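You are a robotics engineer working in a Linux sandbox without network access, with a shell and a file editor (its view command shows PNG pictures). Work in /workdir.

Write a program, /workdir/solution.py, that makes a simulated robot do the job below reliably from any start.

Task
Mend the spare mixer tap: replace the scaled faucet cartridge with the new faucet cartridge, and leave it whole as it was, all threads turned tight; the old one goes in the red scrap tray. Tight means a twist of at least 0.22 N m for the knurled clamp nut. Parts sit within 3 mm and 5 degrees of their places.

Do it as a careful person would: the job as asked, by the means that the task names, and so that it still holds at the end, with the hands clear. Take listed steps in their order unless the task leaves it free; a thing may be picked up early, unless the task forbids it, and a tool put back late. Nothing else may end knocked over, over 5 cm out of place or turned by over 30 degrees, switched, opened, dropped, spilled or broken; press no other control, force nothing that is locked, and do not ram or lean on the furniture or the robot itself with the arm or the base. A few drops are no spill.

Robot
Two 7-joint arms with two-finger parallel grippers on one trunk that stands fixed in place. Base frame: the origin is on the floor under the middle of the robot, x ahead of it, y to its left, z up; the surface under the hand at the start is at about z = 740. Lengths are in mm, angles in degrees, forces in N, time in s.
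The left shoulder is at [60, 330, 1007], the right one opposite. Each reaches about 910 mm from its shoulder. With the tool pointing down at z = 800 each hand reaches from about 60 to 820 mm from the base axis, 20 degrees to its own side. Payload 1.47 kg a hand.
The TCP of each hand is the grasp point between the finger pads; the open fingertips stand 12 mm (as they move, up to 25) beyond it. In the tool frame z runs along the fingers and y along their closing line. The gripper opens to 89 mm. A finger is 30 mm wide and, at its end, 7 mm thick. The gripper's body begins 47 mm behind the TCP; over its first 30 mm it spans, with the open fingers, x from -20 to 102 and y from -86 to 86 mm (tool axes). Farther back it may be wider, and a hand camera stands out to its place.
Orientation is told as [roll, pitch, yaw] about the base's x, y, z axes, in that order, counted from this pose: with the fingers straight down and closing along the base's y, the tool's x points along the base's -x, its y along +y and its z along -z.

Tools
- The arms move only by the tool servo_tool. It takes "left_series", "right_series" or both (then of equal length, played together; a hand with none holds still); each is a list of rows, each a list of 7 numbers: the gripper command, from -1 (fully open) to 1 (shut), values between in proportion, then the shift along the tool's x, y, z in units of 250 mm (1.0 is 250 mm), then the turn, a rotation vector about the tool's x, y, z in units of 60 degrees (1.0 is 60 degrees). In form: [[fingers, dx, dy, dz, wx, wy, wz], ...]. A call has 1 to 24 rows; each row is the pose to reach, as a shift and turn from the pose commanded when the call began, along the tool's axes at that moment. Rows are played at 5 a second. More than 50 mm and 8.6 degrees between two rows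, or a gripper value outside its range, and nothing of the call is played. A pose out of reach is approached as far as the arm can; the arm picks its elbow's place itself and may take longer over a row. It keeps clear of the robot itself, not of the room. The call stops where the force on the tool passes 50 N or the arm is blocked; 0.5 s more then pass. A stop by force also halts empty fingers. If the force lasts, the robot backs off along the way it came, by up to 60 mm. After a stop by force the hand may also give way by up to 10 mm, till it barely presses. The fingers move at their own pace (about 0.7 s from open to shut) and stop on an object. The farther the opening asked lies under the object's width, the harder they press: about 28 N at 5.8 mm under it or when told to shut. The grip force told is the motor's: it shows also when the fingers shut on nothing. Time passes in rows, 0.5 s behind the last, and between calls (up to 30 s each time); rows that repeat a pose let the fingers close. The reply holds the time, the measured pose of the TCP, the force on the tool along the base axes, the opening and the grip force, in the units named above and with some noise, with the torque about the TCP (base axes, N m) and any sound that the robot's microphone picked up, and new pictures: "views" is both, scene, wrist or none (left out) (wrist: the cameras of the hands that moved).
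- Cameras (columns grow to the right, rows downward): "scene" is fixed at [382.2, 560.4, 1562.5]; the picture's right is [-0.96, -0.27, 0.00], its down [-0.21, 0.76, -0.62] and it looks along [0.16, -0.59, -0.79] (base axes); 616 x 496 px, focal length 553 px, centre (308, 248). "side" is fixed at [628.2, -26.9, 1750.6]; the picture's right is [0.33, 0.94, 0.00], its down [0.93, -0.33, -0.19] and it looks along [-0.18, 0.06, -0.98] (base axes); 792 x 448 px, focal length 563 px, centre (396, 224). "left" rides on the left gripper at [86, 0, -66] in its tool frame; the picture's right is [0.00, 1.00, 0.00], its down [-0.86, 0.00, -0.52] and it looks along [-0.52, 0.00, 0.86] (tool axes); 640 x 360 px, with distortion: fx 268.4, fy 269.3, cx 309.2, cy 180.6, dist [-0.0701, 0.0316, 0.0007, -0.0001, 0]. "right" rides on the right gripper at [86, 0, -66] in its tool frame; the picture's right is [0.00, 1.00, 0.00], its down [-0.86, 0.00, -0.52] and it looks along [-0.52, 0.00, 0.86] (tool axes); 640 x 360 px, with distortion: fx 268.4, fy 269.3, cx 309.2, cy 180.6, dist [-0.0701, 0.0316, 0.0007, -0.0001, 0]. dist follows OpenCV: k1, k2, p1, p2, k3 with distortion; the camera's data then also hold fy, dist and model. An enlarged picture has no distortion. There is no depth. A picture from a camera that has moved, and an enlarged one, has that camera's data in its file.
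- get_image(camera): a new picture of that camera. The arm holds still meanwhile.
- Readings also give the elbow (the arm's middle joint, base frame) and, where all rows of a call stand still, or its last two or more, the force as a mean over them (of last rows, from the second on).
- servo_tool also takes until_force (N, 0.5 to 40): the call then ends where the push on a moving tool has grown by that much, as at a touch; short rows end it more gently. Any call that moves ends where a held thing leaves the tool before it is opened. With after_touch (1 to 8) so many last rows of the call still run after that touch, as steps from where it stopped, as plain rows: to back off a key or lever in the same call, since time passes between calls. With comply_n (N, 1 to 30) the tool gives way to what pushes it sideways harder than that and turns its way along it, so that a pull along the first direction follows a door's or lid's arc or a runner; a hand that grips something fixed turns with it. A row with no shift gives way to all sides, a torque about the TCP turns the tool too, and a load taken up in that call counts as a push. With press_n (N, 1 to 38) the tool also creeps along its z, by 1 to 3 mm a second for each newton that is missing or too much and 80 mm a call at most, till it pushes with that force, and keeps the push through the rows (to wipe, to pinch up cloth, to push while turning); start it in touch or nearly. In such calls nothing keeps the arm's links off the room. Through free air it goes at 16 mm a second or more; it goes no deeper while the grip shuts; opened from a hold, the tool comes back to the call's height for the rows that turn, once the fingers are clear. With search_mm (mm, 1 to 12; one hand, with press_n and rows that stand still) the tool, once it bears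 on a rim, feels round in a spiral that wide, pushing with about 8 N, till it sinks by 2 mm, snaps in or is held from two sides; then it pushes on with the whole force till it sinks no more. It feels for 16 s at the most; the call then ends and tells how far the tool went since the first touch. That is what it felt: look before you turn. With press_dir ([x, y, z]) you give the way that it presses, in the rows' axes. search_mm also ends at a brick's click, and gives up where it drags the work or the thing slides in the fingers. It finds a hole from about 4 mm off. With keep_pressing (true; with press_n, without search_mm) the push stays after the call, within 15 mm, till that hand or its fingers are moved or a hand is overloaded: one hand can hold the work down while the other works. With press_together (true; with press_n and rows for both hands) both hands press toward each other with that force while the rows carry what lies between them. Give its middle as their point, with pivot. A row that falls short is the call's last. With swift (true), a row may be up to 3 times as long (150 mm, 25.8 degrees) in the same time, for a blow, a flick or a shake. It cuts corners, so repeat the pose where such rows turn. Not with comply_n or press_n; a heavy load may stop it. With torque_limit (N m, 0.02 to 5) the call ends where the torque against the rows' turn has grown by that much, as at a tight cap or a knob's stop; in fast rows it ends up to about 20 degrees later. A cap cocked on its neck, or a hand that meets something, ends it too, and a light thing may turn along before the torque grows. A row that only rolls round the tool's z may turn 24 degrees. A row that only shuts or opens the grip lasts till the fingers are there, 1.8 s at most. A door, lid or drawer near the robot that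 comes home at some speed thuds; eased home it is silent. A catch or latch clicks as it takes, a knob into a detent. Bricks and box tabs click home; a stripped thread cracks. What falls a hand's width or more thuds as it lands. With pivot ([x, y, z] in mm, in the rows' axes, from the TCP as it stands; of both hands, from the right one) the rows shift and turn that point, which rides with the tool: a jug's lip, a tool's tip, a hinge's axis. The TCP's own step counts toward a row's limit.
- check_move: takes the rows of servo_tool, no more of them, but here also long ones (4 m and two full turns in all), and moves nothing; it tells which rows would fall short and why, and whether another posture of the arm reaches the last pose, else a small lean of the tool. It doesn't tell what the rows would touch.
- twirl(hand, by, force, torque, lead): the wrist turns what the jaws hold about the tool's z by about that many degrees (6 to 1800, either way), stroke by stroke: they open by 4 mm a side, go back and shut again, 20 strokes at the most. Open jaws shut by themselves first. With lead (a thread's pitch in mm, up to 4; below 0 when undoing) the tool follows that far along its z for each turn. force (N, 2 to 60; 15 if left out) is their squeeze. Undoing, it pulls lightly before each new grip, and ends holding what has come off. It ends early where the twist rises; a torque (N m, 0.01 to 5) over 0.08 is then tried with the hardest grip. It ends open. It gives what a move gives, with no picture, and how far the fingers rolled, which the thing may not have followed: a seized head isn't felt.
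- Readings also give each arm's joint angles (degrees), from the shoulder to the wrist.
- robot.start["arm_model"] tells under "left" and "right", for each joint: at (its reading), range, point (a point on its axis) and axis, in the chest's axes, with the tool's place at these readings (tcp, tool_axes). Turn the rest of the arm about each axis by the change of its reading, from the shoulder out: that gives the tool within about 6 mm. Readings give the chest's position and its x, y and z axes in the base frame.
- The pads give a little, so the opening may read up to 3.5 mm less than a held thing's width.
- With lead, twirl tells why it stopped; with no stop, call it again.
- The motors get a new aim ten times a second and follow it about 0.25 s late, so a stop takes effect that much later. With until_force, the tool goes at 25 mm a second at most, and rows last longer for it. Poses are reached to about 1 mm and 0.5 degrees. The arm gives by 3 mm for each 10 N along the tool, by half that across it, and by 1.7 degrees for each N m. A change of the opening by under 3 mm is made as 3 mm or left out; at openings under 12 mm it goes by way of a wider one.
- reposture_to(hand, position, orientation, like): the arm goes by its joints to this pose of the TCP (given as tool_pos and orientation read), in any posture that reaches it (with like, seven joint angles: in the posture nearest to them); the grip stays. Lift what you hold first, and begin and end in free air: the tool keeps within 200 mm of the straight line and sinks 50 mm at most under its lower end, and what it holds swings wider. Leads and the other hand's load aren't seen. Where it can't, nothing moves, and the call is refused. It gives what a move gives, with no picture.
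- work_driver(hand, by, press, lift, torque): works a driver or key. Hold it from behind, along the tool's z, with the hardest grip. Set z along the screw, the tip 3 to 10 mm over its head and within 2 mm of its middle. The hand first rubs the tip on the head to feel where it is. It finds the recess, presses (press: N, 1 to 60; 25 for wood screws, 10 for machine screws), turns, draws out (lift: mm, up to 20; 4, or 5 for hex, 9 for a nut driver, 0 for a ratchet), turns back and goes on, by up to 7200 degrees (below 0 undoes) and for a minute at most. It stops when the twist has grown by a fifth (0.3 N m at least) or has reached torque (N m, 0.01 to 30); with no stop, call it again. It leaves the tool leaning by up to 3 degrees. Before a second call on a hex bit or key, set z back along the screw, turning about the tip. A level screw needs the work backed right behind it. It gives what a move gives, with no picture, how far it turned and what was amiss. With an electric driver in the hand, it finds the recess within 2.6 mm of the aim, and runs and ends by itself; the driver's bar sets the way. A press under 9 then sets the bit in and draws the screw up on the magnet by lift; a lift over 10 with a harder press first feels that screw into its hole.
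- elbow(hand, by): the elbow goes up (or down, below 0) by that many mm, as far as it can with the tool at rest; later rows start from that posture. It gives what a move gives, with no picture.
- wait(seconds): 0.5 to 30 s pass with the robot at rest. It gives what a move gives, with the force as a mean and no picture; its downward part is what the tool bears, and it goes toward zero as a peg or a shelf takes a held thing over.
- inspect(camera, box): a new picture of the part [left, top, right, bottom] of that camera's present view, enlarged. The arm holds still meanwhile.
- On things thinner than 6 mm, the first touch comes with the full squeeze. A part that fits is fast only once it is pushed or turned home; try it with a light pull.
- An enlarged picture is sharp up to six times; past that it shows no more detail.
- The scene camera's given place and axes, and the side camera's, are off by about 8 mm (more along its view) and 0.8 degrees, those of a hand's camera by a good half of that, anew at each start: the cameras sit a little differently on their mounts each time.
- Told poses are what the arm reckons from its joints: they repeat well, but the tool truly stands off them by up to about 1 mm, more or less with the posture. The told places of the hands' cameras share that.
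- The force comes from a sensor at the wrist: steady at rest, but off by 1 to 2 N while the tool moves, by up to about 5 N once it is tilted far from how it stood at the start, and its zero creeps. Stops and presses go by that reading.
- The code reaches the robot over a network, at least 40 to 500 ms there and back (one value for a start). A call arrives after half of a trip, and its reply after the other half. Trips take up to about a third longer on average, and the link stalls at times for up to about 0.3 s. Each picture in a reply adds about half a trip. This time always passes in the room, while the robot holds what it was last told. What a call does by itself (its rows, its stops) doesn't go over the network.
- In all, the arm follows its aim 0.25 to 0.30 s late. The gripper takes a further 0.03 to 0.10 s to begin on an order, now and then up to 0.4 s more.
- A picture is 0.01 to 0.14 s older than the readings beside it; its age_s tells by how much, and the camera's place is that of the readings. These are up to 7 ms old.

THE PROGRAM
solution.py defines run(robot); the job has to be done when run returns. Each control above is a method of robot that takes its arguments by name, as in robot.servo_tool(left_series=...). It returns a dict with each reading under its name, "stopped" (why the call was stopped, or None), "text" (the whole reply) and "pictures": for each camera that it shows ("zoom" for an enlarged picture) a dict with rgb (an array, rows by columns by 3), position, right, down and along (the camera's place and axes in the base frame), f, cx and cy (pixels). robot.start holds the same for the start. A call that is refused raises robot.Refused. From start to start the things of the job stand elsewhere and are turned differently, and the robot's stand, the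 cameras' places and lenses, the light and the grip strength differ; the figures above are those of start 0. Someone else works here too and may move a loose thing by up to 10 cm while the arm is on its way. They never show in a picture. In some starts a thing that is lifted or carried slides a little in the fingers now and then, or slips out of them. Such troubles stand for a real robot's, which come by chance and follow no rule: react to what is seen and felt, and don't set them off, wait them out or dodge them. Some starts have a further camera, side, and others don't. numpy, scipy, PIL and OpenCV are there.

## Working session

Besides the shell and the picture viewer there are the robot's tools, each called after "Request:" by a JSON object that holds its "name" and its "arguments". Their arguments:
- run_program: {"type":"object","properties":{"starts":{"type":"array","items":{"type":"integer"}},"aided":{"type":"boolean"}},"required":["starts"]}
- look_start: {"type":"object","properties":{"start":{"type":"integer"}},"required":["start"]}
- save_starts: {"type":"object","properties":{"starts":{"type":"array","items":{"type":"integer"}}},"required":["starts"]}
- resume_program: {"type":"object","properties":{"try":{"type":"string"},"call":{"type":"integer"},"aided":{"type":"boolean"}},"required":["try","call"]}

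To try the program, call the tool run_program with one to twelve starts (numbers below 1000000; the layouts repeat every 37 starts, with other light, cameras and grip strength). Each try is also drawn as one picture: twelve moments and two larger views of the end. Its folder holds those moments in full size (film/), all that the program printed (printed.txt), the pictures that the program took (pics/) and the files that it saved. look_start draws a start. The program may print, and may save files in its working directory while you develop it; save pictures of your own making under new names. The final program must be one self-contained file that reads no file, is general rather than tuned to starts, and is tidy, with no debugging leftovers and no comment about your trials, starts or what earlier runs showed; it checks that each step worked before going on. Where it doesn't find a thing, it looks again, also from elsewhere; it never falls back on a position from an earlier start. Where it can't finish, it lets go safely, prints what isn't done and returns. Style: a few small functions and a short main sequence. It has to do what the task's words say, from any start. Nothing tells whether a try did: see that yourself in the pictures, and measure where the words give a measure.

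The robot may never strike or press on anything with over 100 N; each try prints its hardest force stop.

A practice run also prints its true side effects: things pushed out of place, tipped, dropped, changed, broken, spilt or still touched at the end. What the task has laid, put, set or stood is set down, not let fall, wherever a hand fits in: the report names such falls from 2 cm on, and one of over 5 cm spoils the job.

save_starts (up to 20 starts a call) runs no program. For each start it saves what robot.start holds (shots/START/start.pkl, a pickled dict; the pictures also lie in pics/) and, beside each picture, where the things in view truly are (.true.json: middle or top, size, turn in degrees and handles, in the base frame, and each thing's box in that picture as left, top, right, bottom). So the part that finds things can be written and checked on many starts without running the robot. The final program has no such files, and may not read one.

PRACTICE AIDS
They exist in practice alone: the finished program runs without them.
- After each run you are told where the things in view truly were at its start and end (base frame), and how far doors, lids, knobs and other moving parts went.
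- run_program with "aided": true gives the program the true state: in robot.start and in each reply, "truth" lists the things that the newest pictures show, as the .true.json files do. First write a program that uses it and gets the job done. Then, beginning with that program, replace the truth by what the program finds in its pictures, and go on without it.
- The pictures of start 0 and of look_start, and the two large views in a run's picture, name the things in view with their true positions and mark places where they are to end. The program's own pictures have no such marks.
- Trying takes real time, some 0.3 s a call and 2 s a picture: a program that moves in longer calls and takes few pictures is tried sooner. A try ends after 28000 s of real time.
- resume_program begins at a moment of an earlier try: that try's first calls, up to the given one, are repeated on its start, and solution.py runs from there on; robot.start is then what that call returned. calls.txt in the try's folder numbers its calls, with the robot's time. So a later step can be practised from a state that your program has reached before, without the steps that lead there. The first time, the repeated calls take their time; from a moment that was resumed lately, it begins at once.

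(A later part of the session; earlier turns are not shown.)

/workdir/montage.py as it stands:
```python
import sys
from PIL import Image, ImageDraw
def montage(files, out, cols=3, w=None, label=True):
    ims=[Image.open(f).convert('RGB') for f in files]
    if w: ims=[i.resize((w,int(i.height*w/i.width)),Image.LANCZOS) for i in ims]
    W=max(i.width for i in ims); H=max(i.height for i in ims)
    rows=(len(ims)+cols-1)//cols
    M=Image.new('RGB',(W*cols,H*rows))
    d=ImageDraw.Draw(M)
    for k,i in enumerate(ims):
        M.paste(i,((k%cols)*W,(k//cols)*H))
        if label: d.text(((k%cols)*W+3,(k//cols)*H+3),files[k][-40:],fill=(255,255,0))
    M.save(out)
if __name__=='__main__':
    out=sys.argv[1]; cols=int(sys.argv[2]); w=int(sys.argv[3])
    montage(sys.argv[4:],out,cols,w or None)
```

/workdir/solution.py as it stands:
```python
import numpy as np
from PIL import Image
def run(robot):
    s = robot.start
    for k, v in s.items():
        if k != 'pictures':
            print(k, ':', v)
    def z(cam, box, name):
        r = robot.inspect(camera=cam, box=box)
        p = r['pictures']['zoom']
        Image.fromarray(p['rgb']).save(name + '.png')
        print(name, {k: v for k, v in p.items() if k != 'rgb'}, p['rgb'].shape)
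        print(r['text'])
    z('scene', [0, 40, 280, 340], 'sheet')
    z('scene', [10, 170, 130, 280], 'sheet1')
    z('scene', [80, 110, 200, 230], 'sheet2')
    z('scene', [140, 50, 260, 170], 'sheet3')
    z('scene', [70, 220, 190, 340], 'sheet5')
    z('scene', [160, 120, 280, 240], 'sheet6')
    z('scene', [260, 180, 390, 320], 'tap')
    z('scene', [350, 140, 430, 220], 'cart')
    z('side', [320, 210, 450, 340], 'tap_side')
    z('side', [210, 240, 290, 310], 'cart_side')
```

View /workdir/tmp/m.png

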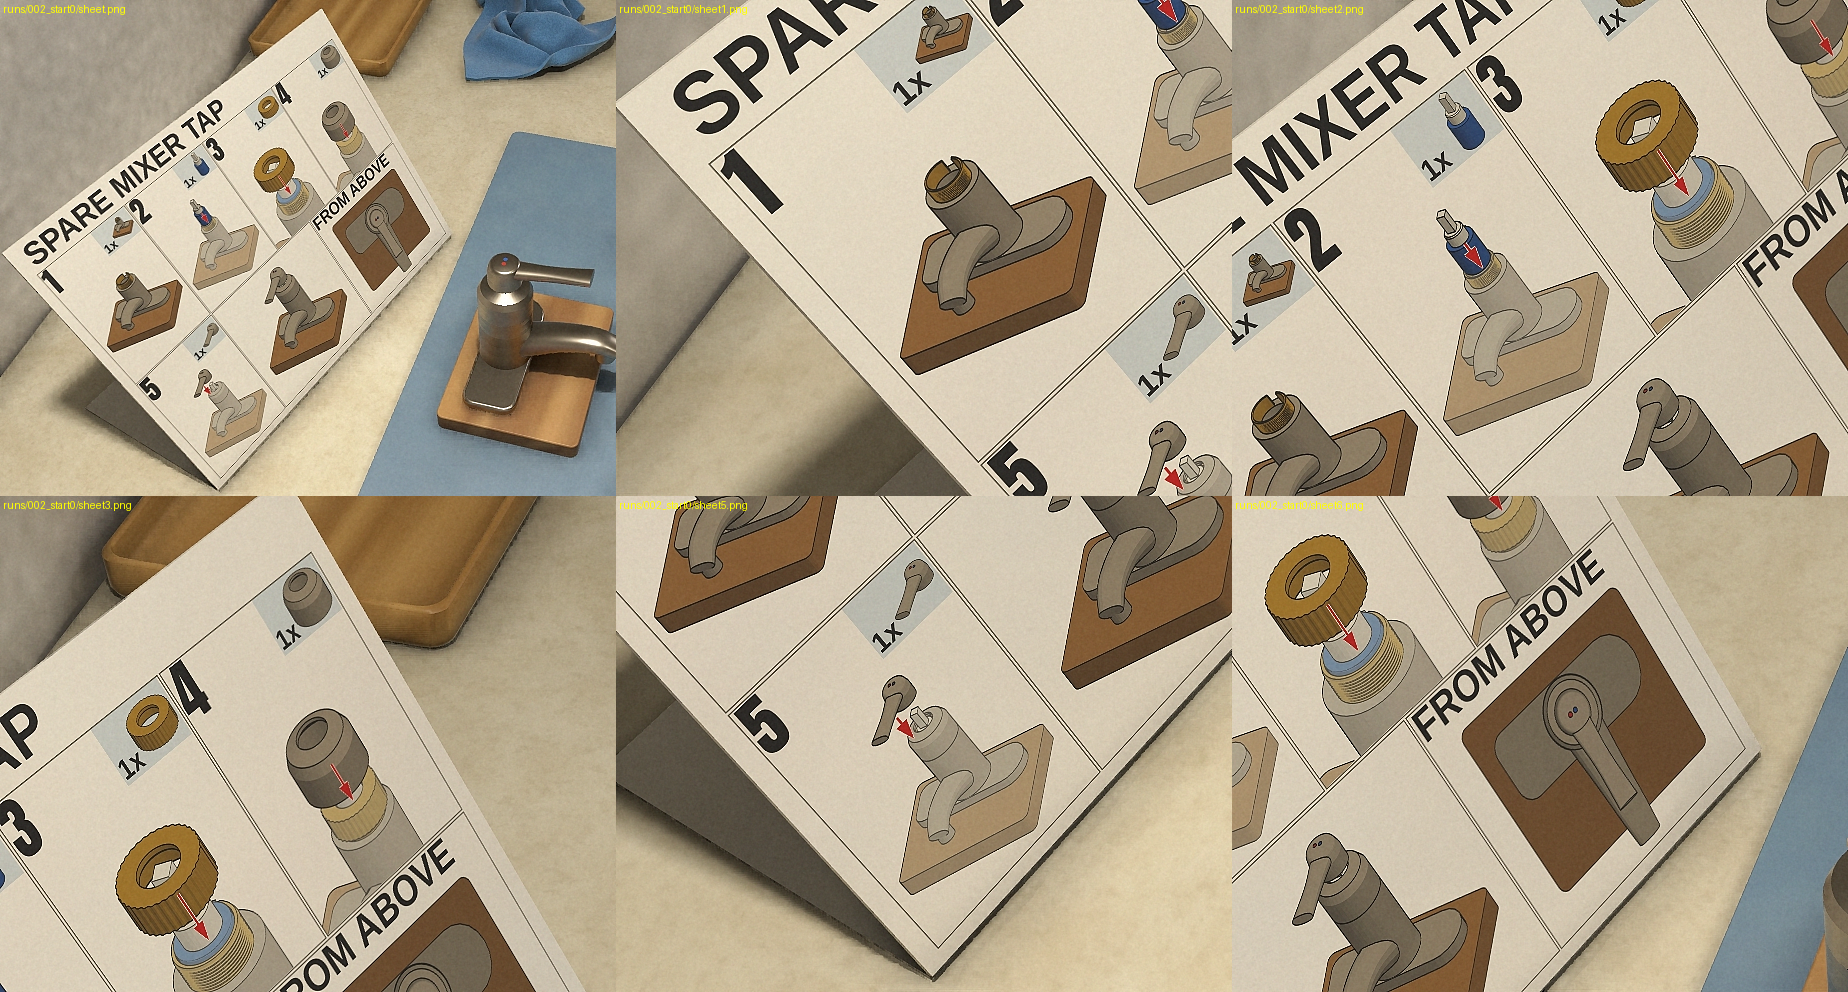

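View /workdir/tmp/m2.png

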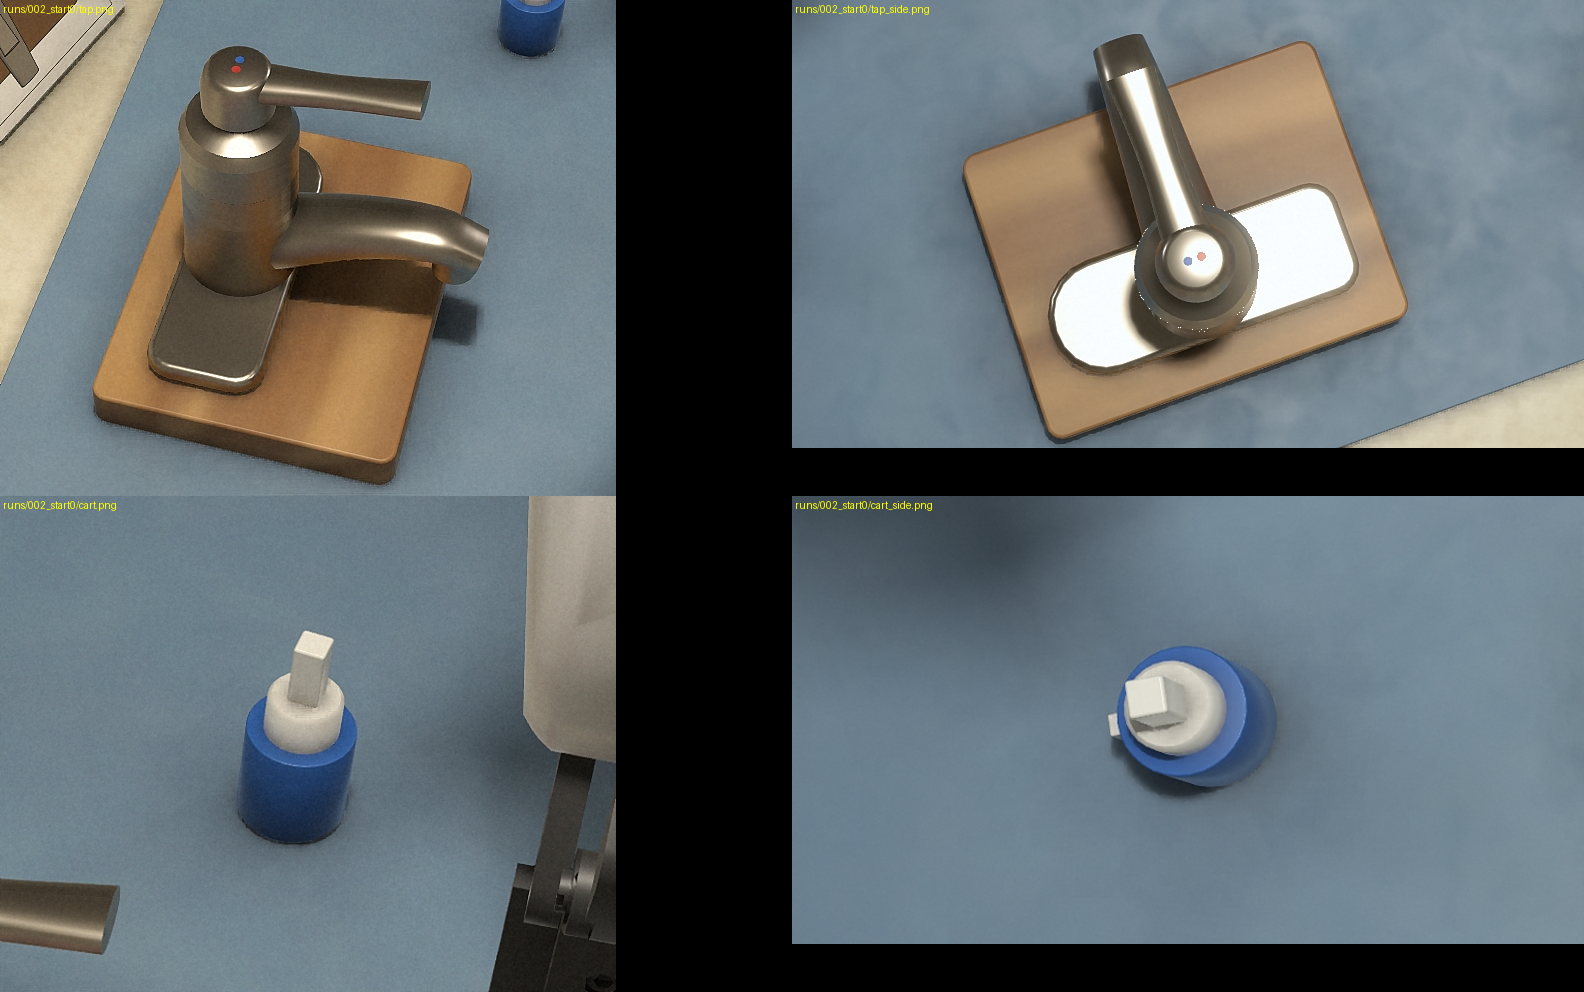

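```bash
cd /workdir; python3 - <<'EOF'
import json,pickle,glob
for s in range(20):
    st=pickle.load(open(f'shots/{s}/start.pkl','rb'))
    T={}
    for f in glob.glob(f'shots/{s}/pics/*.true.json'):
        for t in json.load(open(f))['things']: T[t['name']]=t
    print(s, list(st['pictures']), st['left_tool_pos'], st['right_tool_pos'], st['chest position'], st['pictures']['scene']['position'])
    for n,t in sorted(T.items()):
        print('    ',n,t.get('centre',t.get('top')),t['size'],t['yaw'])
EOF
python3 montage.py tmp/m.png 5 400 $(for i in $(seq 0 19); do echo shots/$i/pics/000_scene.png; done)
python3 montage.py tmp/m2.png 4 500 $(for i in $(seq 0 19); do echo shots/$i/pics/000_left.png; done)
```

```text
0 ['scene', 'right', 'left', 'side'] [366.5, 138.7, 1148.5] [365.3, -139.8, 1150.3] [-0.1, -0.2, 1006.8] [ 382.2  560.4 1562.5]
     faucet board [498.0, -20.0, 744.0] [780.0, 320.0, 8.0] -90.0
     faucet dome [558.0, -20.0, 869.0] [54.0, 54.0, 33.0] -90.0
     new faucet cartridge [450.0, -236.0, 784.0] [35.0, 38.0, 72.0] 171.0
     scrap [568.0, 270.0, 752.0] [104.0, 104.0] -90.0
     spare faucet lever [524.0, -20.0, 906.0] [35.0, 103.0, 31.0] -90.0
     spare mixer tap [523.0, -20.0, 807.0] [190.0, 170.0, 118.0] -90.0
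1 ['scene', 'right', 'left', 'side'] [390.9, 23.7, 1147.3] [360.3, -290.5, 1138.3] [-0.2, 0.2, 1007.0] [ 278.1  504.2 1428. ]
     faucet board [498.0, -170.0, 744.0] [780.0, 320.0, 8.0] -90.0
     faucet dome [558.0, -170.0, 869.0] [54.0, 54.0, 33.0] -90.0
     new faucet cartridge [576.0, -382.0, 784.0] [35.0, 38.0, 72.0] 80.0
     red scrap tray [568.0, 120.0, 760.0] [110.0, 110.0, 25.0] -90.0
     scrap [568.0, 120.0, 752.0] [104.0, 104.0] -90.0
     spare faucet lever [524.0, -170.0, 906.0] [35.0, 103.0, 31.0] -90.0
     spare mixer tap [523.0, -170.0, 807.0] [190.0, 170.0, 118.0] -90.0
2 ['scene', 'right', 'left', 'side'] [386.4, 64.3, 1159.6] [385.6, -255.3, 1120.5] [-0.1, -0.1, 1007.0] [ 349.5 -511.9 1638.5]
     faucet board [548.0, -120.0, 744.0] [780.0, 320.0, 8.0] -90.0
     faucet dome [608.0, -120.0, 869.0] [54.0, 54.0, 33.0] -90.0
     new faucet cartridge [568.0, -290.0, 784.0] [35.0, 38.0, 72.0] -109.0
     scrap [618.0, 170.0, 752.0] [104.0, 104.0] -90.0
     spare faucet lever [574.0, -120.0, 906.0] [35.0, 103.0, 31.0] -90.0
     spare mixer tap [573.0, -120.0, 807.0] [190.0, 170.0, 118.0] -90.0
3 ['scene', 'right', 'left', 'side'] [319.8, 21.8, 1156.7] [328.1, -211.9, 1173.8] [0.0, 0.1, 1007.1] [ 466.3 -847.7 1429.7]
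     faucet dome [658.0, -170.0, 869.0] [54.0, 54.0, 33.0] -90.0
     new faucet cartridge [541.0, -392.0, 784.0] [35.0, 38.0, 72.0] 2.0
     scrap [668.0, 120.0, 752.0] [104.0, 104.0] -90.0
     spare faucet lever [624.0, -170.0, 906.0] [35.0, 103.0, 31.0] -90.0
4 ['scene', 'right', 'left', 'side'] [359.6, 155.7, 1146.5] [399.9, -232.9, 1106.2] [-0.0, -0.0, 1007.0] [ 503.1  621.1 1464.3]
     faucet board [598.0, -70.0, 744.0] [780.0, 320.0, 8.0] -90.0
     faucet dome [658.0, -70.0, 869.0] [54.0, 54.0, 33.0] -90.0
     new faucet cartridge [576.0, -243.0, 784.0] [35.0, 38.0, 72.0] 130.0
     scrap [668.0, 220.0, 752.0] [104.0, 104.0] -90.0
     spare faucet lever [624.0, -70.0, 906.0] [35.0, 103.0, 31.0] -90.0
     spare mixer tap [623.0, -70.0, 807.0] [190.0, 170.0, 118.0] -90.0
5 ['scene', 'right', 'left', 'side'] [317.8, 39.9, 1150.6] [322.2, -222.5, 1140.3] [-0.0, 0.0, 1007.1] [ 484.1  416.5 1601.9]
     faucet dome [608.0, -120.0, 869.0] [54.0, 54.0, 33.0] -90.0
     new faucet cartridge [622.0, -323.0, 784.0] [35.0, 38.0, 72.0] 134.0
     scrap [618.0, 170.0, 752.0] [104.0, 104.0] -90.0
     spare faucet lever [574.0, -120.0, 906.0] [35.0, 103.0, 31.0] -90.0
6 ['scene', 'right', 'left', 'side'] [412.8, 209.2, 1068.7] [376.4, -106.1, 1071.9] [0.1, 0.1, 1007.1] [ 390.   706.7 1438.9]
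     faucet board [598.0, 30.0, 744.0] [780.0, 320.0, 8.0] -90.0
     faucet dome [658.0, 30.0, 869.0] [54.0, 54.0, 33.0] -90.0
     new faucet cartridge [714.0, -163.0, 784.0] [35.0, 38.0, 72.0] 117.0
     red scrap tray [668.0, 320.0, 760.0] [110.0, 110.0, 25.0] -90.0
     scrap [668.0, 320.0, 752.0] [104.0, 104.0] -90.0
     spare faucet lever [624.0, 30.0, 906.0] [35.0, 103.0, 31.0] -90.0
     spare mixer tap [623.0, 30.0, 807.0] [190.0, 170.0, 118.0] -90.0
7 ['scene', 'right', 'left', 'side'] [382.2, 87.5, 1171.9] [409.6, -215.7, 1081.7] [0.1, 0.2, 1007.0] [   30.5 -1088.8  2079.5]
     faucet board [548.0, -120.0, 744.0] [780.0, 320.0, 8.0] -90.0
     faucet dome [608.0, -120.0, 869.0] [54.0, 54.0, 33.0] -90.0
     new faucet cartridge [497.0, -329.0, 784.0] [35.0, 38.0, 72.0] -36.0
     scrap [618.0, 170.0, 752.0] [104.0, 104.0] -90.0
     spare faucet lever [574.0, -120.0, 906.0] [35.0, 103.0, 31.0] -90.0
     spare mixer tap [573.0, -120.0, 807.0] [190.0, 170.0, 118.0] -90.0
8 ['scene', 'right', 'left', 'side'] [355.2, 164.6, 1160.3] [345.3, -184.3, 1151.6] [-0.1, -0.2, 1007.0] [ 218.4  683.1 1344.3]
     faucet dome [608.0, -20.0, 869.0] [54.0, 54.0, 33.0] -90.0
     new faucet cartridge [520.0, -196.0, 784.0] [35.0, 38.0, 72.0] 6.0
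     scrap [618.0, 270.0, 752.0] [104.0, 104.0] -90.0
     spare faucet lever [574.0, -20.0, 906.0] [35.0, 103.0, 31.0] -90.0
9 ['scene', 'right', 'left', 'side'] [385.8, 67.3, 1147.4] [373.2, -274.4, 1114.8] [-0.0, 0.1, 1006.9] [ 717.8  440.3 1555.2]
     faucet board [548.0, -170.0, 744.0] [780.0, 320.0, 8.0] -90.0
     faucet dome [608.0, -170.0, 869.0] [54.0, 54.0, 33.0] -90.0
     new faucet cartridge [581.0, -323.0, 784.0] [35.0, 38.0, 72.0] 101.0
     scrap [618.0, 120.0, 752.0] [104.0, 104.0] -90.0
     spare faucet lever [574.0, -170.0, 906.0] [35.0, 103.0, 31.0] -90.0
     spare mixer tap [573.0, -170.0, 807.0] [190.0, 170.0, 118.0] -90.0
10 ['scene', 'right', 'left', 'side'] [361.1, 151.4, 1139.0] [373.8, -116.7, 1092.8] [-0.2, -0.1, 1006.9] [ 293.5 -340.5 1615.4]
     faucet board [598.0, 30.0, 744.0] [780.0, 320.0, 8.0] -90.0
     faucet dome [658.0, 30.0, 869.0] [54.0, 54.0, 33.0] -90.0
     new faucet cartridge [538.0, -146.0, 784.0] [35.0, 38.0, 72.0] 1.0
     scrap [668.0, 320.0, 752.0] [104.0, 104.0] -90.0
     spare faucet lever [624.0, 30.0, 906.0] [35.0, 103.0, 31.0] -90.0
     spare mixer tap [623.0, 30.0, 807.0] [190.0, 170.0, 118.0] -90.0
11 ['scene', 'right', 'left', 'side'] [384.8, 73.0, 1113.9] [378.3, -267.7, 1091.6] [0.1, -0.1, 1007.0] [ 451.9 -621.1 1636.4]
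     faucet board [548.0, -170.0, 744.0] [780.0, 320.0, 8.0] -90.0
     faucet dome [608.0, -170.0, 869.0] [54.0, 54.0, 33.0] -90.0
     new faucet cartridge [537.0, -379.0, 784.0] [35.0, 38.0, 72.0] 18.0
     red scrap tray [618.0, 120.0, 760.0] [110.0, 110.0, 25.0] -90.0
     scrap [618.0, 120.0, 752.0] [104.0, 104.0] -90.0
     spare faucet lever [574.0, -170.0, 906.0] [35.0, 103.0, 31.0] -90.0
     spare mixer tap [573.0, -170.0, 807.0] [190.0, 170.0, 118.0] -90.0
12 ['scene', 'right', 'left', 'side'] [317.8, 41.3, 1150.0] [379.9, -264.5, 1115.9] [0.0, -0.0, 1007.1] [ 373.5 -733.  1413.8]
     faucet board [498.0, -170.0, 744.0] [780.0, 320.0, 8.0] -90.0
     faucet dome [558.0, -170.0, 869.0] [54.0, 54.0, 33.0] -90.0
     new faucet cartridge [605.0, -345.0, 784.0] [35.0, 38.0, 72.0] 24.0
     scrap [568.0, 120.0, 752.0] [104.0, 104.0] -90.0
     spare faucet lever [524.0, -170.0, 906.0] [35.0, 103.0, 31.0] -90.0
     spare mixer tap [523.0, -170.0, 807.0] [190.0, 170.0, 118.0] -90.0
13 ['scene', 'right', 'left', 'side'] [386.3, 64.2, 1093.8] [325.4, -219.9, 1147.7] [-0.2, -0.0, 1006.9] [ 439.9 -615.6 1528.6]
     faucet dome [708.0, -120.0, 869.0] [54.0, 54.0, 33.0] -90.0
     new faucet cartridge [710.0, -271.0, 784.0] [35.0, 38.0, 72.0] -151.0
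     scrap [718.0, 170.0, 752.0] [104.0, 104.0] -90.0
     spare faucet lever [674.0, -120.0, 906.0] [35.0, 103.0, 31.0] -90.0
14 ['scene', 'right', 'left', 'side'] [367.1, 135.5, 1141.8] [348.3, -179.3, 1098.8] [0.2, 0.0, 1007.0] [ 221.5  534.2 1460.2]
     faucet board [598.0, -70.0, 744.0] [780.0, 320.0, 8.0] -90.0
     faucet dome [658.0, -70.0, 869.0] [54.0, 54.0, 33.0] -90.0
     new faucet cartridge [653.0, -223.0, 784.0] [35.0, 38.0, 72.0] 9.0
     scrap [668.0, 220.0, 752.0] [104.0, 104.0] -90.0
     spare faucet lever [624.0, -70.0, 906.0] [35.0, 103.0, 31.0] -90.0
     spare mixer tap [623.0, -70.0, 807.0] [190.0, 170.0, 118.0] -90.0
15 ['scene', 'right', 'left', 'side'] [363.2, 144.0, 1132.1] [391.5, -246.3, 1100.8] [0.1, 0.1, 1006.9] [ 401.2  521.6 1572.9]
     faucet board [498.0, -70.0, 744.0] [780.0, 320.0, 8.0] -90.0
     faucet dome [558.0, -70.0, 869.0] [54.0, 54.0, 33.0] -90.0
     new faucet cartridge [460.0, -327.0, 784.0] [35.0, 38.0, 72.0] 3.0
     red scrap tray [568.0, 220.0, 760.0] [110.0, 110.0, 25.0] -90.0
     scrap [568.0, 220.0, 752.0] [104.0, 104.0] -90.0
     spare faucet lever [524.0, -70.0, 906.0] [35.0, 103.0, 31.0] -90.0
     spare mixer tap [523.0, -70.0, 807.0] [190.0, 170.0, 118.0] -90.0
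16 ['scene', 'right', 'left', 'side'] [457.4, 74.0, 1146.8] [373.1, -274.3, 1127.3] [-0.1, 0.0, 1006.9] [ 277.3 -677.7 1429. ]
     faucet board [548.0, -120.0, 744.0] [780.0, 320.0, 8.0] -90.0
     faucet dome [608.0, -120.0, 869.0] [54.0, 54.0, 33.0] -90.0
     new faucet cartridge [640.0, -341.0, 784.0] [35.0, 38.0, 72.0] 52.0
     red scrap tray [618.0, 170.0, 760.0] [110.0, 110.0, 25.0] -90.0
     scrap [618.0, 170.0, 752.0] [104.0, 104.0] -90.0
     spare faucet lever [574.0, -120.0, 906.0] [35.0, 103.0, 31.0] -90.0
     spare mixer tap [573.0, -120.0, 807.0] [190.0, 170.0, 118.0] -90.0
17 ['scene', 'right', 'left', 'side'] [357.1, 160.9, 1164.6] [364.1, -143.1, 1157.1] [-0.1, -0.0, 1007.0] [ 417.1 -514.5 1484. ]
     faucet dome [608.0, 30.0, 869.0] [54.0, 54.0, 33.0] -90.0
     new faucet cartridge [668.0, -120.0, 784.0] [35.0, 38.0, 72.0] 22.0
     scrap [618.0, 320.0, 752.0] [104.0, 104.0] -90.0
     spare faucet lever [574.0, 30.0, 906.0] [35.0, 103.0, 31.0] -90.0
18 ['scene', 'right', 'left', 'side'] [389.5, 39.0, 1099.6] [303.8, -248.5, 1159.5] [0.0, 0.2, 1007.0] [  47.3 -888.6 1620.7]
     faucet dome [658.0, -170.0, 869.0] [54.0, 54.0, 33.0] -90.0
     new faucet cartridge [728.0, -337.0, 784.0] [35.0, 38.0, 72.0] -179.0
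     scrap [668.0, 120.0, 752.0] [104.0, 104.0] -90.0
     spare faucet lever [624.0, -170.0, 906.0] [35.0, 103.0, 31.0] -90.0
19 ['scene', 'right', 'left', 'side'] [360.3, 153.7, 1167.4] [375.8, -111.2, 1136.3] [-0.0, -0.1, 1006.7] [ 206.2 -638.6 1821.7]
     faucet dome [658.0, 30.0, 869.0] [54.0, 54.0, 33.0] -90.0
     new faucet cartridge [602.0, -176.0, 784.0] [35.0, 38.0, 72.0] -140.0
     scrap [668.0, 320.0, 752.0] [104.0, 104.0] -90.0
     spare faucet lever [624.0, 30.0, 906.0] [35.0, 103.0, 31.0] -90.0
```

View /workdir/tmp/m.png

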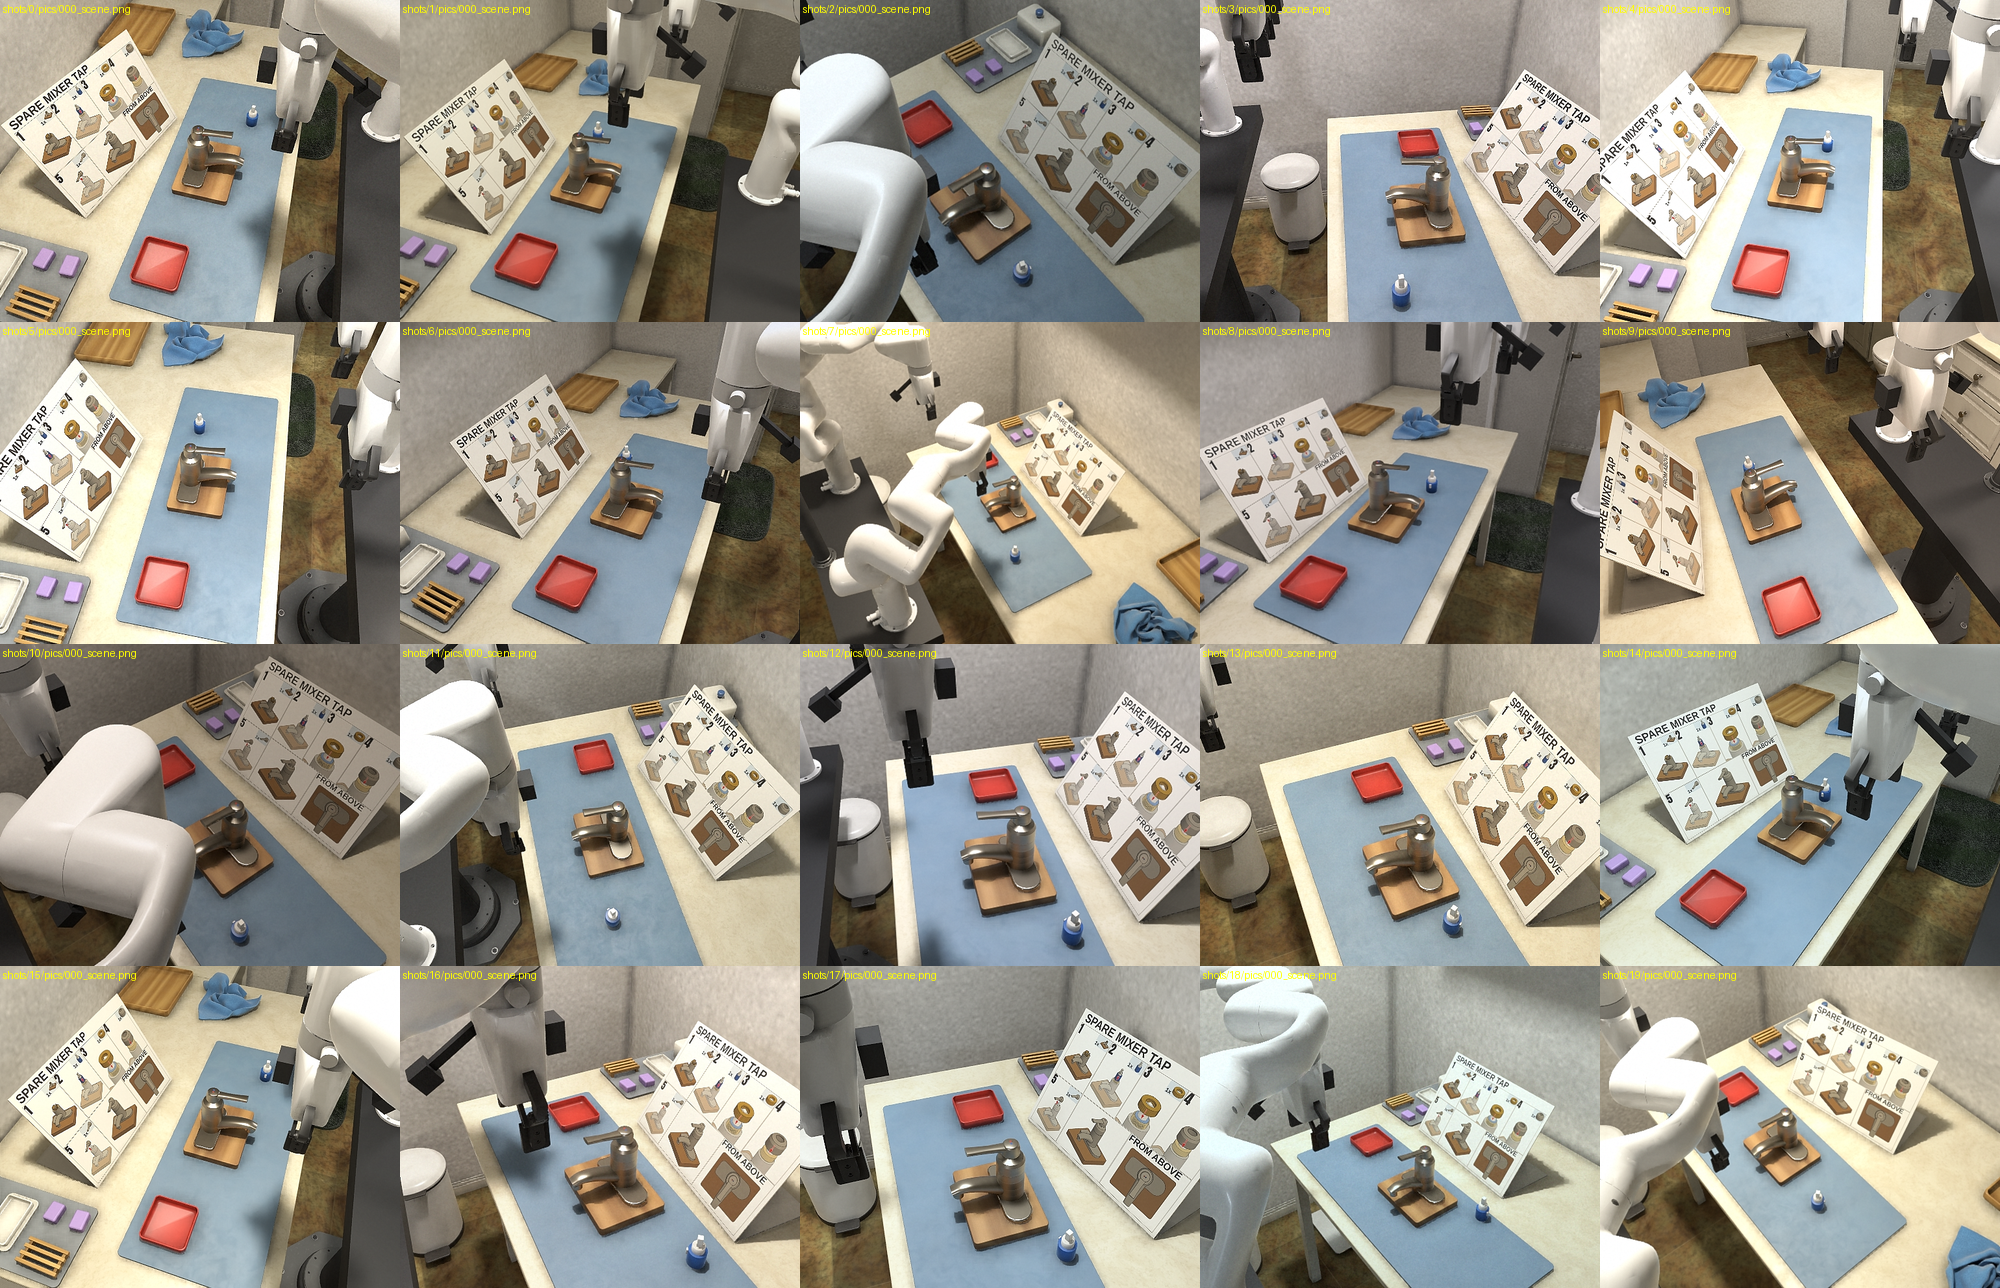

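View /workdir/tmp/m2.png

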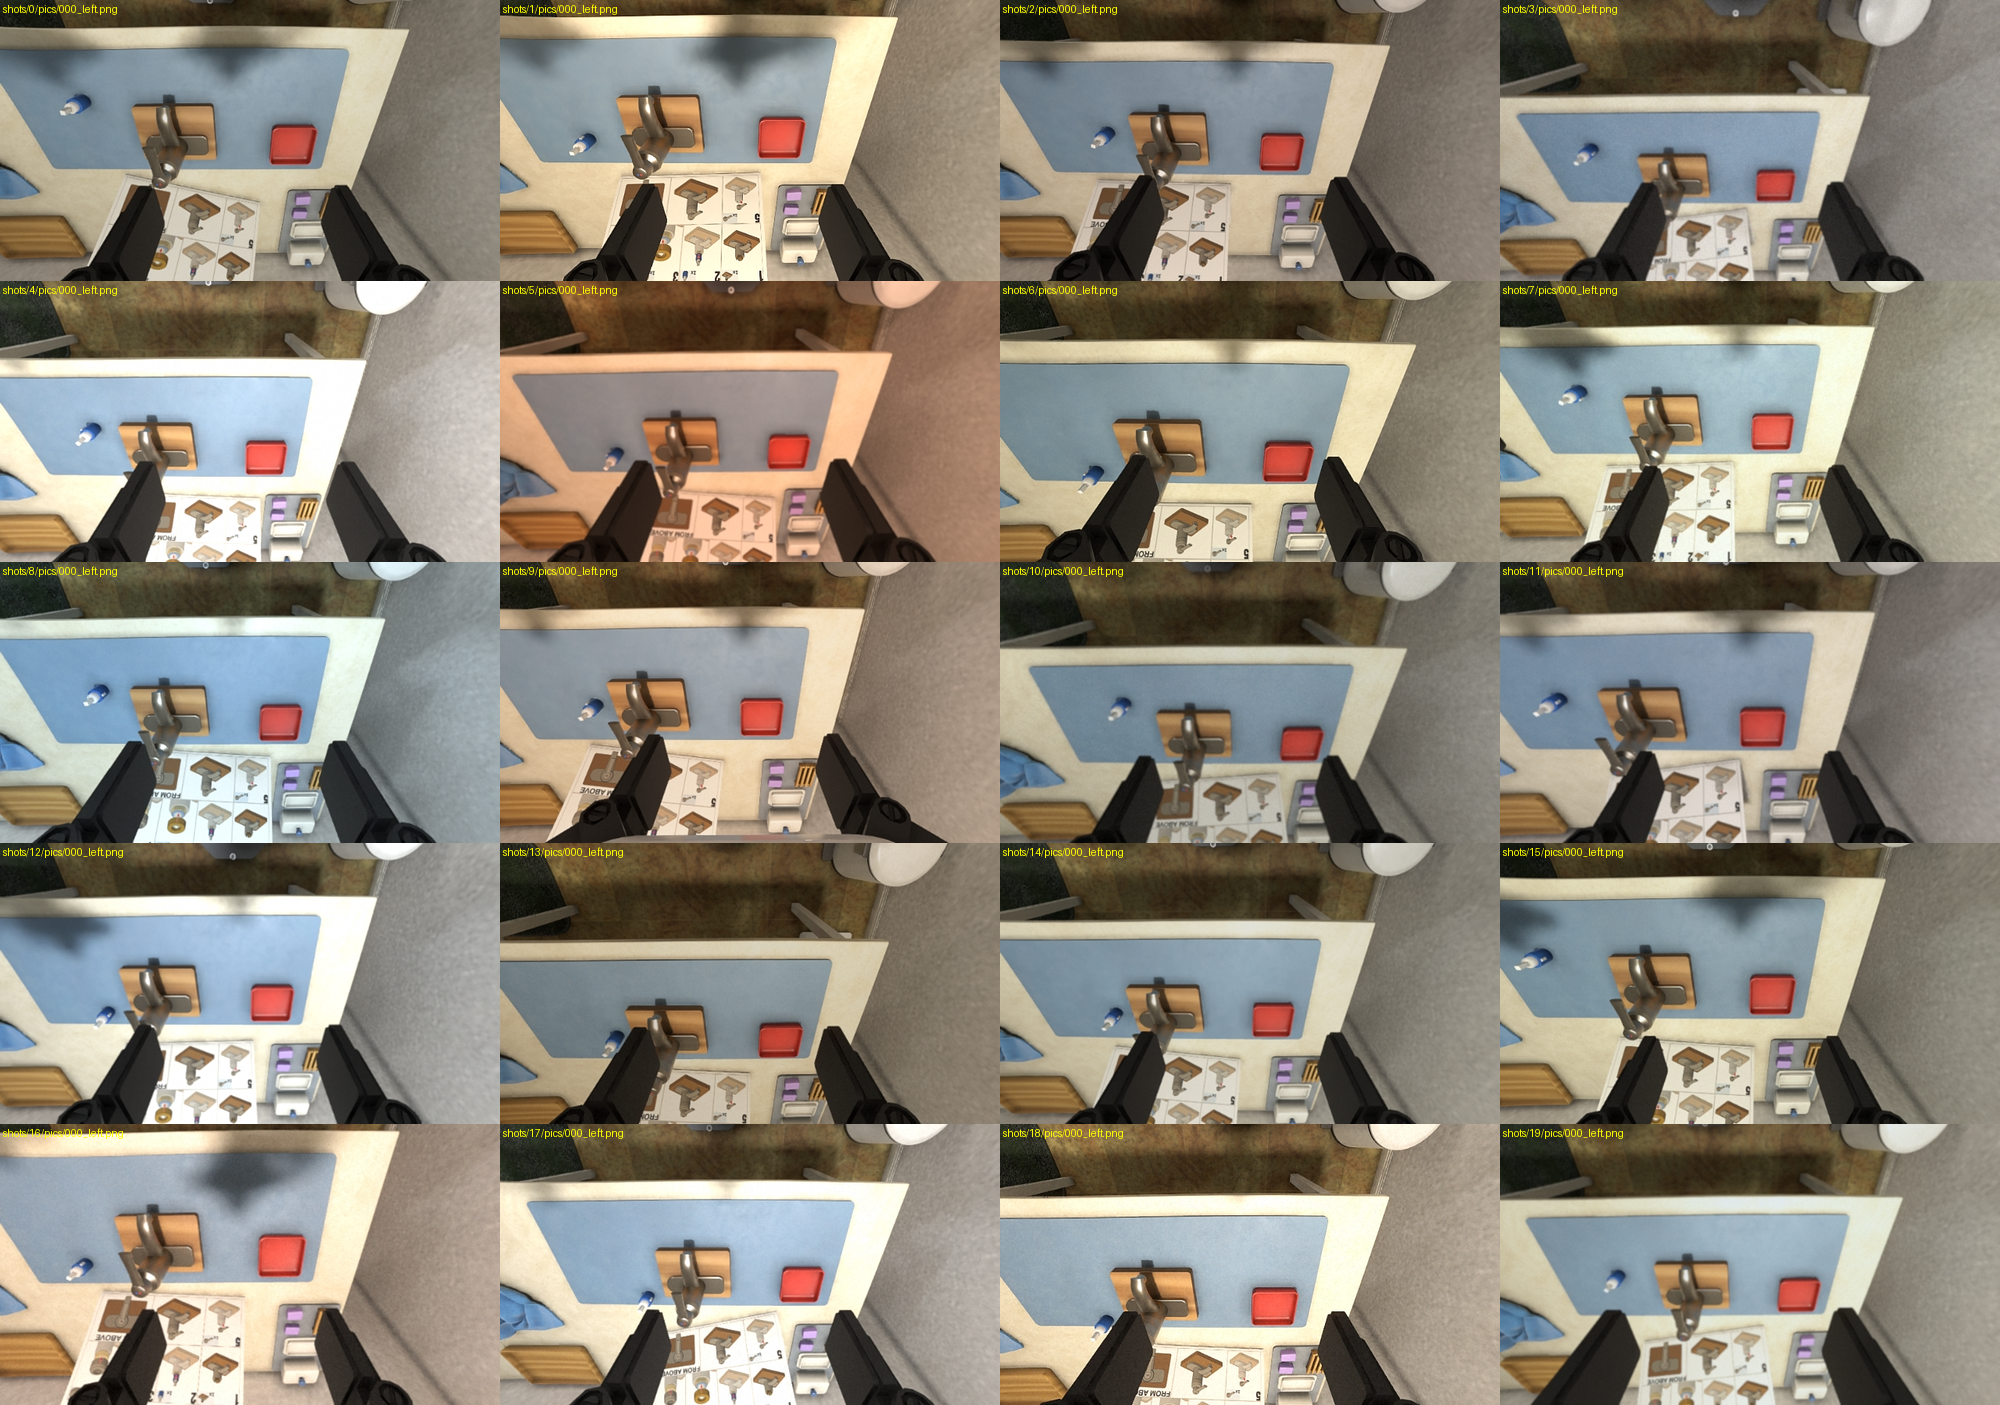

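```bash
cd /workdir; cat > lib.py <<'EOF'
import numpy as np, cv2, pickle
from PIL import Image
from scipy.spatial.transform import Rotation as Rot

DOWN = np.diag([-1.0, 1.0, -1.0])
def rot(yaw, pitch=0, roll=0):
    return Rot.from_euler('xyz', [roll, pitch, yaw], degrees=True).as_matrix() @ DOWN

class Arm:
    def __init__(s, robot, side):
        s.robot, s.side = robot, side
        s.grip = -1.0
        s.read(robot.start)
        s.sync()
    def read(s, r):
        s.r = r
        g = lambda k: r[s.side + '_' + k]
        s.pos = np.array(g('tool_pos'), float)
        o = g('orientation'); s.ori = o
        s.R = rot(o[2], o[1], o[0])
        s.force = np.array(g('force')); s.moment = np.array(g('moment'))
        s.gap = g('finger_gap'); s.gf = g('gripper_force'); s.joints = g('joint angles')
    def sync(s):
        s.cp, s.cR = s.pos.copy(), s.R.copy()
    def show(s, tag=''):
        print(f"[{s.r['time']:.1f}] {tag} {s.side} pos {s.pos} ori {s.ori} F {s.force} M {s.moment} gap {s.gap} gf {s.gf} j7 {s.joints[6]} stop {s.r['stopped']} cmd-meas {np.round(s.cp-s.pos,1)}")
    def extra(s):
        print('   ', [l for l in s.r['text'].split('\n') if not l.startswith(('left_', 'right_', 'chest', 'time'))])
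    def servo(s, rows, **kw):
        r = s.robot.servo_tool(**{s.side + '_series': rows}, **kw)
        s.read(r)
        return r
    def go(s, pos=None, R=None, grip=None, step=40., hold=0, tag='', **kw):
        pos = s.cp if pos is None else np.array(pos, float)
        R = s.cR if R is None else R
        if grip is not None: s.grip = grip
        d = s.cR.T @ (pos - s.cp)
        w = Rot.from_matrix(s.cR.T @ R).as_rotvec(degrees=True)
        n = int(max(1, np.ceil(np.linalg.norm(d) / step), np.ceil(np.linalg.norm(w) / 8.4)))
        m = min(n, 24 - hold)
        rows = [[s.grip, *(d * k / n / 250), *(w * k / n / 60)] for k in range(1, m + 1)]
        rows += [rows[-1]] * hold
        r = s.servo([[float(x) for x in row] for row in rows], **kw)
        if r['stopped'] or 'press_n' in kw or 'comply_n' in kw:
            s.sync()
        else:
            s.cp = s.cp + s.cR @ d * m / n
            s.cR = s.cR @ Rot.from_rotvec(w * m / n, degrees=True).as_matrix()
            if m < n: return s.go(pos, R, None, step, hold, tag, **kw)
        s.show(tag); s.extra()
        return r
    def by(s, d, **kw):
        return s.go(s.cp + np.array(d, float), **kw)
    def jaws(s, gap, tag='jaws', hold=3):
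        return s.go(grip=float(np.clip(1 - 2 * gap / 89., -1, 1)), hold=hold, tag=tag)
    def wait(s, t=0.5, tag='wait'):
        s.read(s.robot.wait(seconds=t)); s.show(tag)

def snap(robot, cam, name, box=None):
    r = robot.get_image(camera=cam) if box is None else robot.inspect(camera=cam, box=box)
    p = r['pictures'][cam if box is None else 'zoom']
    Image.fromarray(p['rgb']).save(name + '.png')
    pickle.dump(p, open(name + '.pkl', 'wb'))
    return r

def project(p, X):
    d = np.array(X, float) - p['position']
    z = d @ p['along']
    return np.array([p['cx'] + p['f'] * (d @ p['right']) / z, p['cy'] + p.get('fy', p['f']) * (d @ p['down']) / z])

def zoom(robot, cam, X, size, name, p=None):
    p = p or robot.get_image(camera=cam)['pictures'][cam]
    u, v = project(p, X)
    h = size / 2 * p['f'] / ((np.array(X) - p['position']) @ p['along'])
    H, W = p['rgb'].shape[:2]
    return snap(robot, cam, name, [int(max(0, u - h)), int(max(0, v - h)), int(min(W, u + h)), int(min(H, v + h))])

def truth(r):
    return {t['name']: t for t in r.get('truth', [])}
EOF
cat > exp.py <<'EOF'
def run(robot):
    T = truth(robot.start)
    c = np.array(T['faucet dome']['centre'][:2])
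    a = Arm(robot, 'right'); b = Arm(robot, 'left')
    b.go([380, 300, 1100], rot(0), tag='park')
    a.go([*c, 1000], rot(0), tag='above')
    print(a.r['text'])
    a.wait()
    snap(robot, 'right', 'r1')
    a.go([*c, 945], tag='above2')
    snap(robot, 'right', 'r2')
    a.jaws(55)
    a.go([*c, 908], step=15, tag='at lever', until_force=8)
    a.wait()
    snap(robot, 'right', 'r3')
    a.jaws(0)
    a.wait()
    snap(robot, 'right', 'r4')
    zoom(robot, 'scene', [*c, 880], 200, 's1')
    for k in range(10):
        a.by([0, 0, 2], tag='pull', hold=2)
    r = snap(robot, 'right', 'r5')
    print(r.get('truth'))
    a.by([0, 0, 40], tag='pull', hold=2, step=10)
    r = snap(robot, 'right', 'r6')
    print(r.get('truth'))
    zoom(robot, 'scene', [*c, 880], 200, 's2')
EOF
cat lib.py exp.py > solution.py
```

```text
(no output)
```

Request:
{"name": "run_program", "arguments": {"starts": [0], "aided": true}}

```text
start 0: the program ran to its end; ended at 32 s after 30 calls; force stops 0; side effects: fr lever is still touched; picture: runs/003_start0/film.png
truly, at the start (base frame, mm): new faucet cartridge middle [450.0, -236.0, 784.0], turned 171.0 degrees; faucet dome middle [558.0, -20.0, 869.0], turned -90.0 degrees; spare faucet lever middle [524.0, -20.0, 906.0], turned -90.0 degrees; scrap top [568.0, 270.0, 752.0], turned -90.0 degrees; spare mixer tap middle [523.0, -20.0, 807.0], turned -90.0 degrees; faucet board middle [498.0, -20.0, 744.0], turned -90.0 degrees
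truly, at the end (base frame, mm): new faucet cartridge middle [450.0, -236.0, 784.0], turned 171.0 degrees; knurled clamp nut middle [558.0, -20.0, 863.0], turned -90.0 degrees; faucet dome middle [558.0, -20.0, 869.0], turned -90.0 degrees; spare faucet lever middle [525.0, -21.0, 965.0], turned -90.0 degrees; scaled faucet cartridge middle [559.0, -20.0, 868.0], turned -90.0 degrees; scrap top [568.0, 270.0, 752.0], turned -90.0 degrees; spare mixer tap middle [523.0, -20.0, 807.0], turned -90.0 degrees; faucet board middle [498.0, -20.0, 744.0], turned -90.0 degrees; faucet leaflet middle [830.0, -27.0, 873.0], turned -106.0 degrees; red scrap tray middle [568.0, 270.0, 760.0], turned -90.0 degrees
 0, 'foot_top_z': [748.0, 820.0]}, {'name': 'faucet dome', 'centre': [558.0, -20.0, 869.0], 'size': [54.0, 54.0, 33.0], 'yaw': -90.0, 'tilt': 0, 'foot_top_z': [852.0, 885.0]}, {'name': 'spare faucet lever', 'centre': [525.0, -21.0, 925.0], 'size': [35.0, 103.0, 31.0], 'yaw': -90.0, 'tilt': 0, 'foot_top_z': [909.0, 940.0]}, {'name': 'scrap', 'top': [568.0, 270.0, 752.0], 'size': [104.0, 104.0], 'yaw': -90.0}, {'name': 'spare mixer tap', 'centre': [523.0, -20.0, 807.0], 'size': [190.0, 170.0, 118.0], 'yaw': -90.0, 'tilt': 0, 'foot_top_z': [748.0, 866.0]}, {'name': 'faucet board', 'centre': [498.0, -20.0, 744.0], 'size': [780.0, 320.0, 8.0], 'yaw': -90.0, 'tilt': 0, 'foot_top_z': [740.0, 748.0]}, {'name': 'faucet leaflet', 'centre': [830.0, -27.0, 873.0], 'size': [420.0, 193.0, 265.0], 'yaw': -106.0, 'tilt': 0, 'foot_top_z': [740.0, 1005.0]}, {'name': 'red scrap tray', 'centre': [568.0, 270.0, 760.0], 'size': [110.0, 110.0, 25.0], 'yaw': -90.0, 'tilt': 0, 'foot_top_z': [748.0, 773.0]}, {'name': 'lavender guest soap', 'centre': [767.0, 330.0, 759.0], 'size': [46.0, 34.0, 22.0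], 'yaw': -86.0, 'tilt': 0, 'foot_top_z': [748.0, 770.0]}]
[30.8] pull right pos [558.1 -20.3 968.3] ori [0.1, 0.0, 0.0] F [ 0.1  0.2 -1. ] M [-0.04  0.   -0.02] gap 34.3 gf 27.5 j7 -155.3 stop None cmd-meas [-0.1  0.3 -0.3]
    ["right joints allow a turn about the tool's z of: [360.0, -20.0]"]
[{'name': 'new faucet cartridge', 'centre': [450.0, -236.0, 784.0], 'size': [35.0, 38.0, 72.0], 'yaw': 171.0, 'tilt': 0, 'foot_top_z': [748.0, 820.0]}, {'name': 'faucet dome', 'centre': [558.0, -20.0, 869.0], 'size': [54.0, 54.0, 33.0], 'yaw': -90.0, 'tilt': 0, 'foot_top_z': [852.0, 885.0]}, {'name': 'spare faucet lever', 'centre': [525.0, -21.0, 965.0], 'size': [35.0, 103.0, 31.0], 'yaw': -90.0, 'tilt': 0, 'foot_top_z': [950.0, 981.0]}, {'name': 'scrap', 'top': [568.0, 270.0, 752.0], 'size': [104.0, 104.0], 'yaw': -90.0}, {'name': 'spare mixer tap', 'centre': [523.0, -20.0, 807.0], 'size': [190.0, 170.0, 118.0], 'yaw': -90.0, 'tilt': 0, 'foot_top_z': [748.0, 866.0]}, {'name': 'faucet board', 'centre': [498.0, -20.0, 744.0], 'size': [780.0, 320.0, 8.0], 'yaw': -90.0, 'tilt': 0, 'foot_top_z': [740.0, 748.0]}, {'name': 'faucet leaflet', 'centre': [830.0, -27.0, 873.0], 'size': [420.0, 193.0, 265.0], 'yaw': -106.0, 'tilt': 0, 'foot_top_z': [740.0, 1005.0]}, {'name': 'red scrap tray', 'centre': [568.0, 270.0, 760.0], 'size': [110.0, 110.0, 25.0], 'yaw': -90.0, 'tilt': 0, 'foot_top_z': [748.0, 773.0]}]
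```

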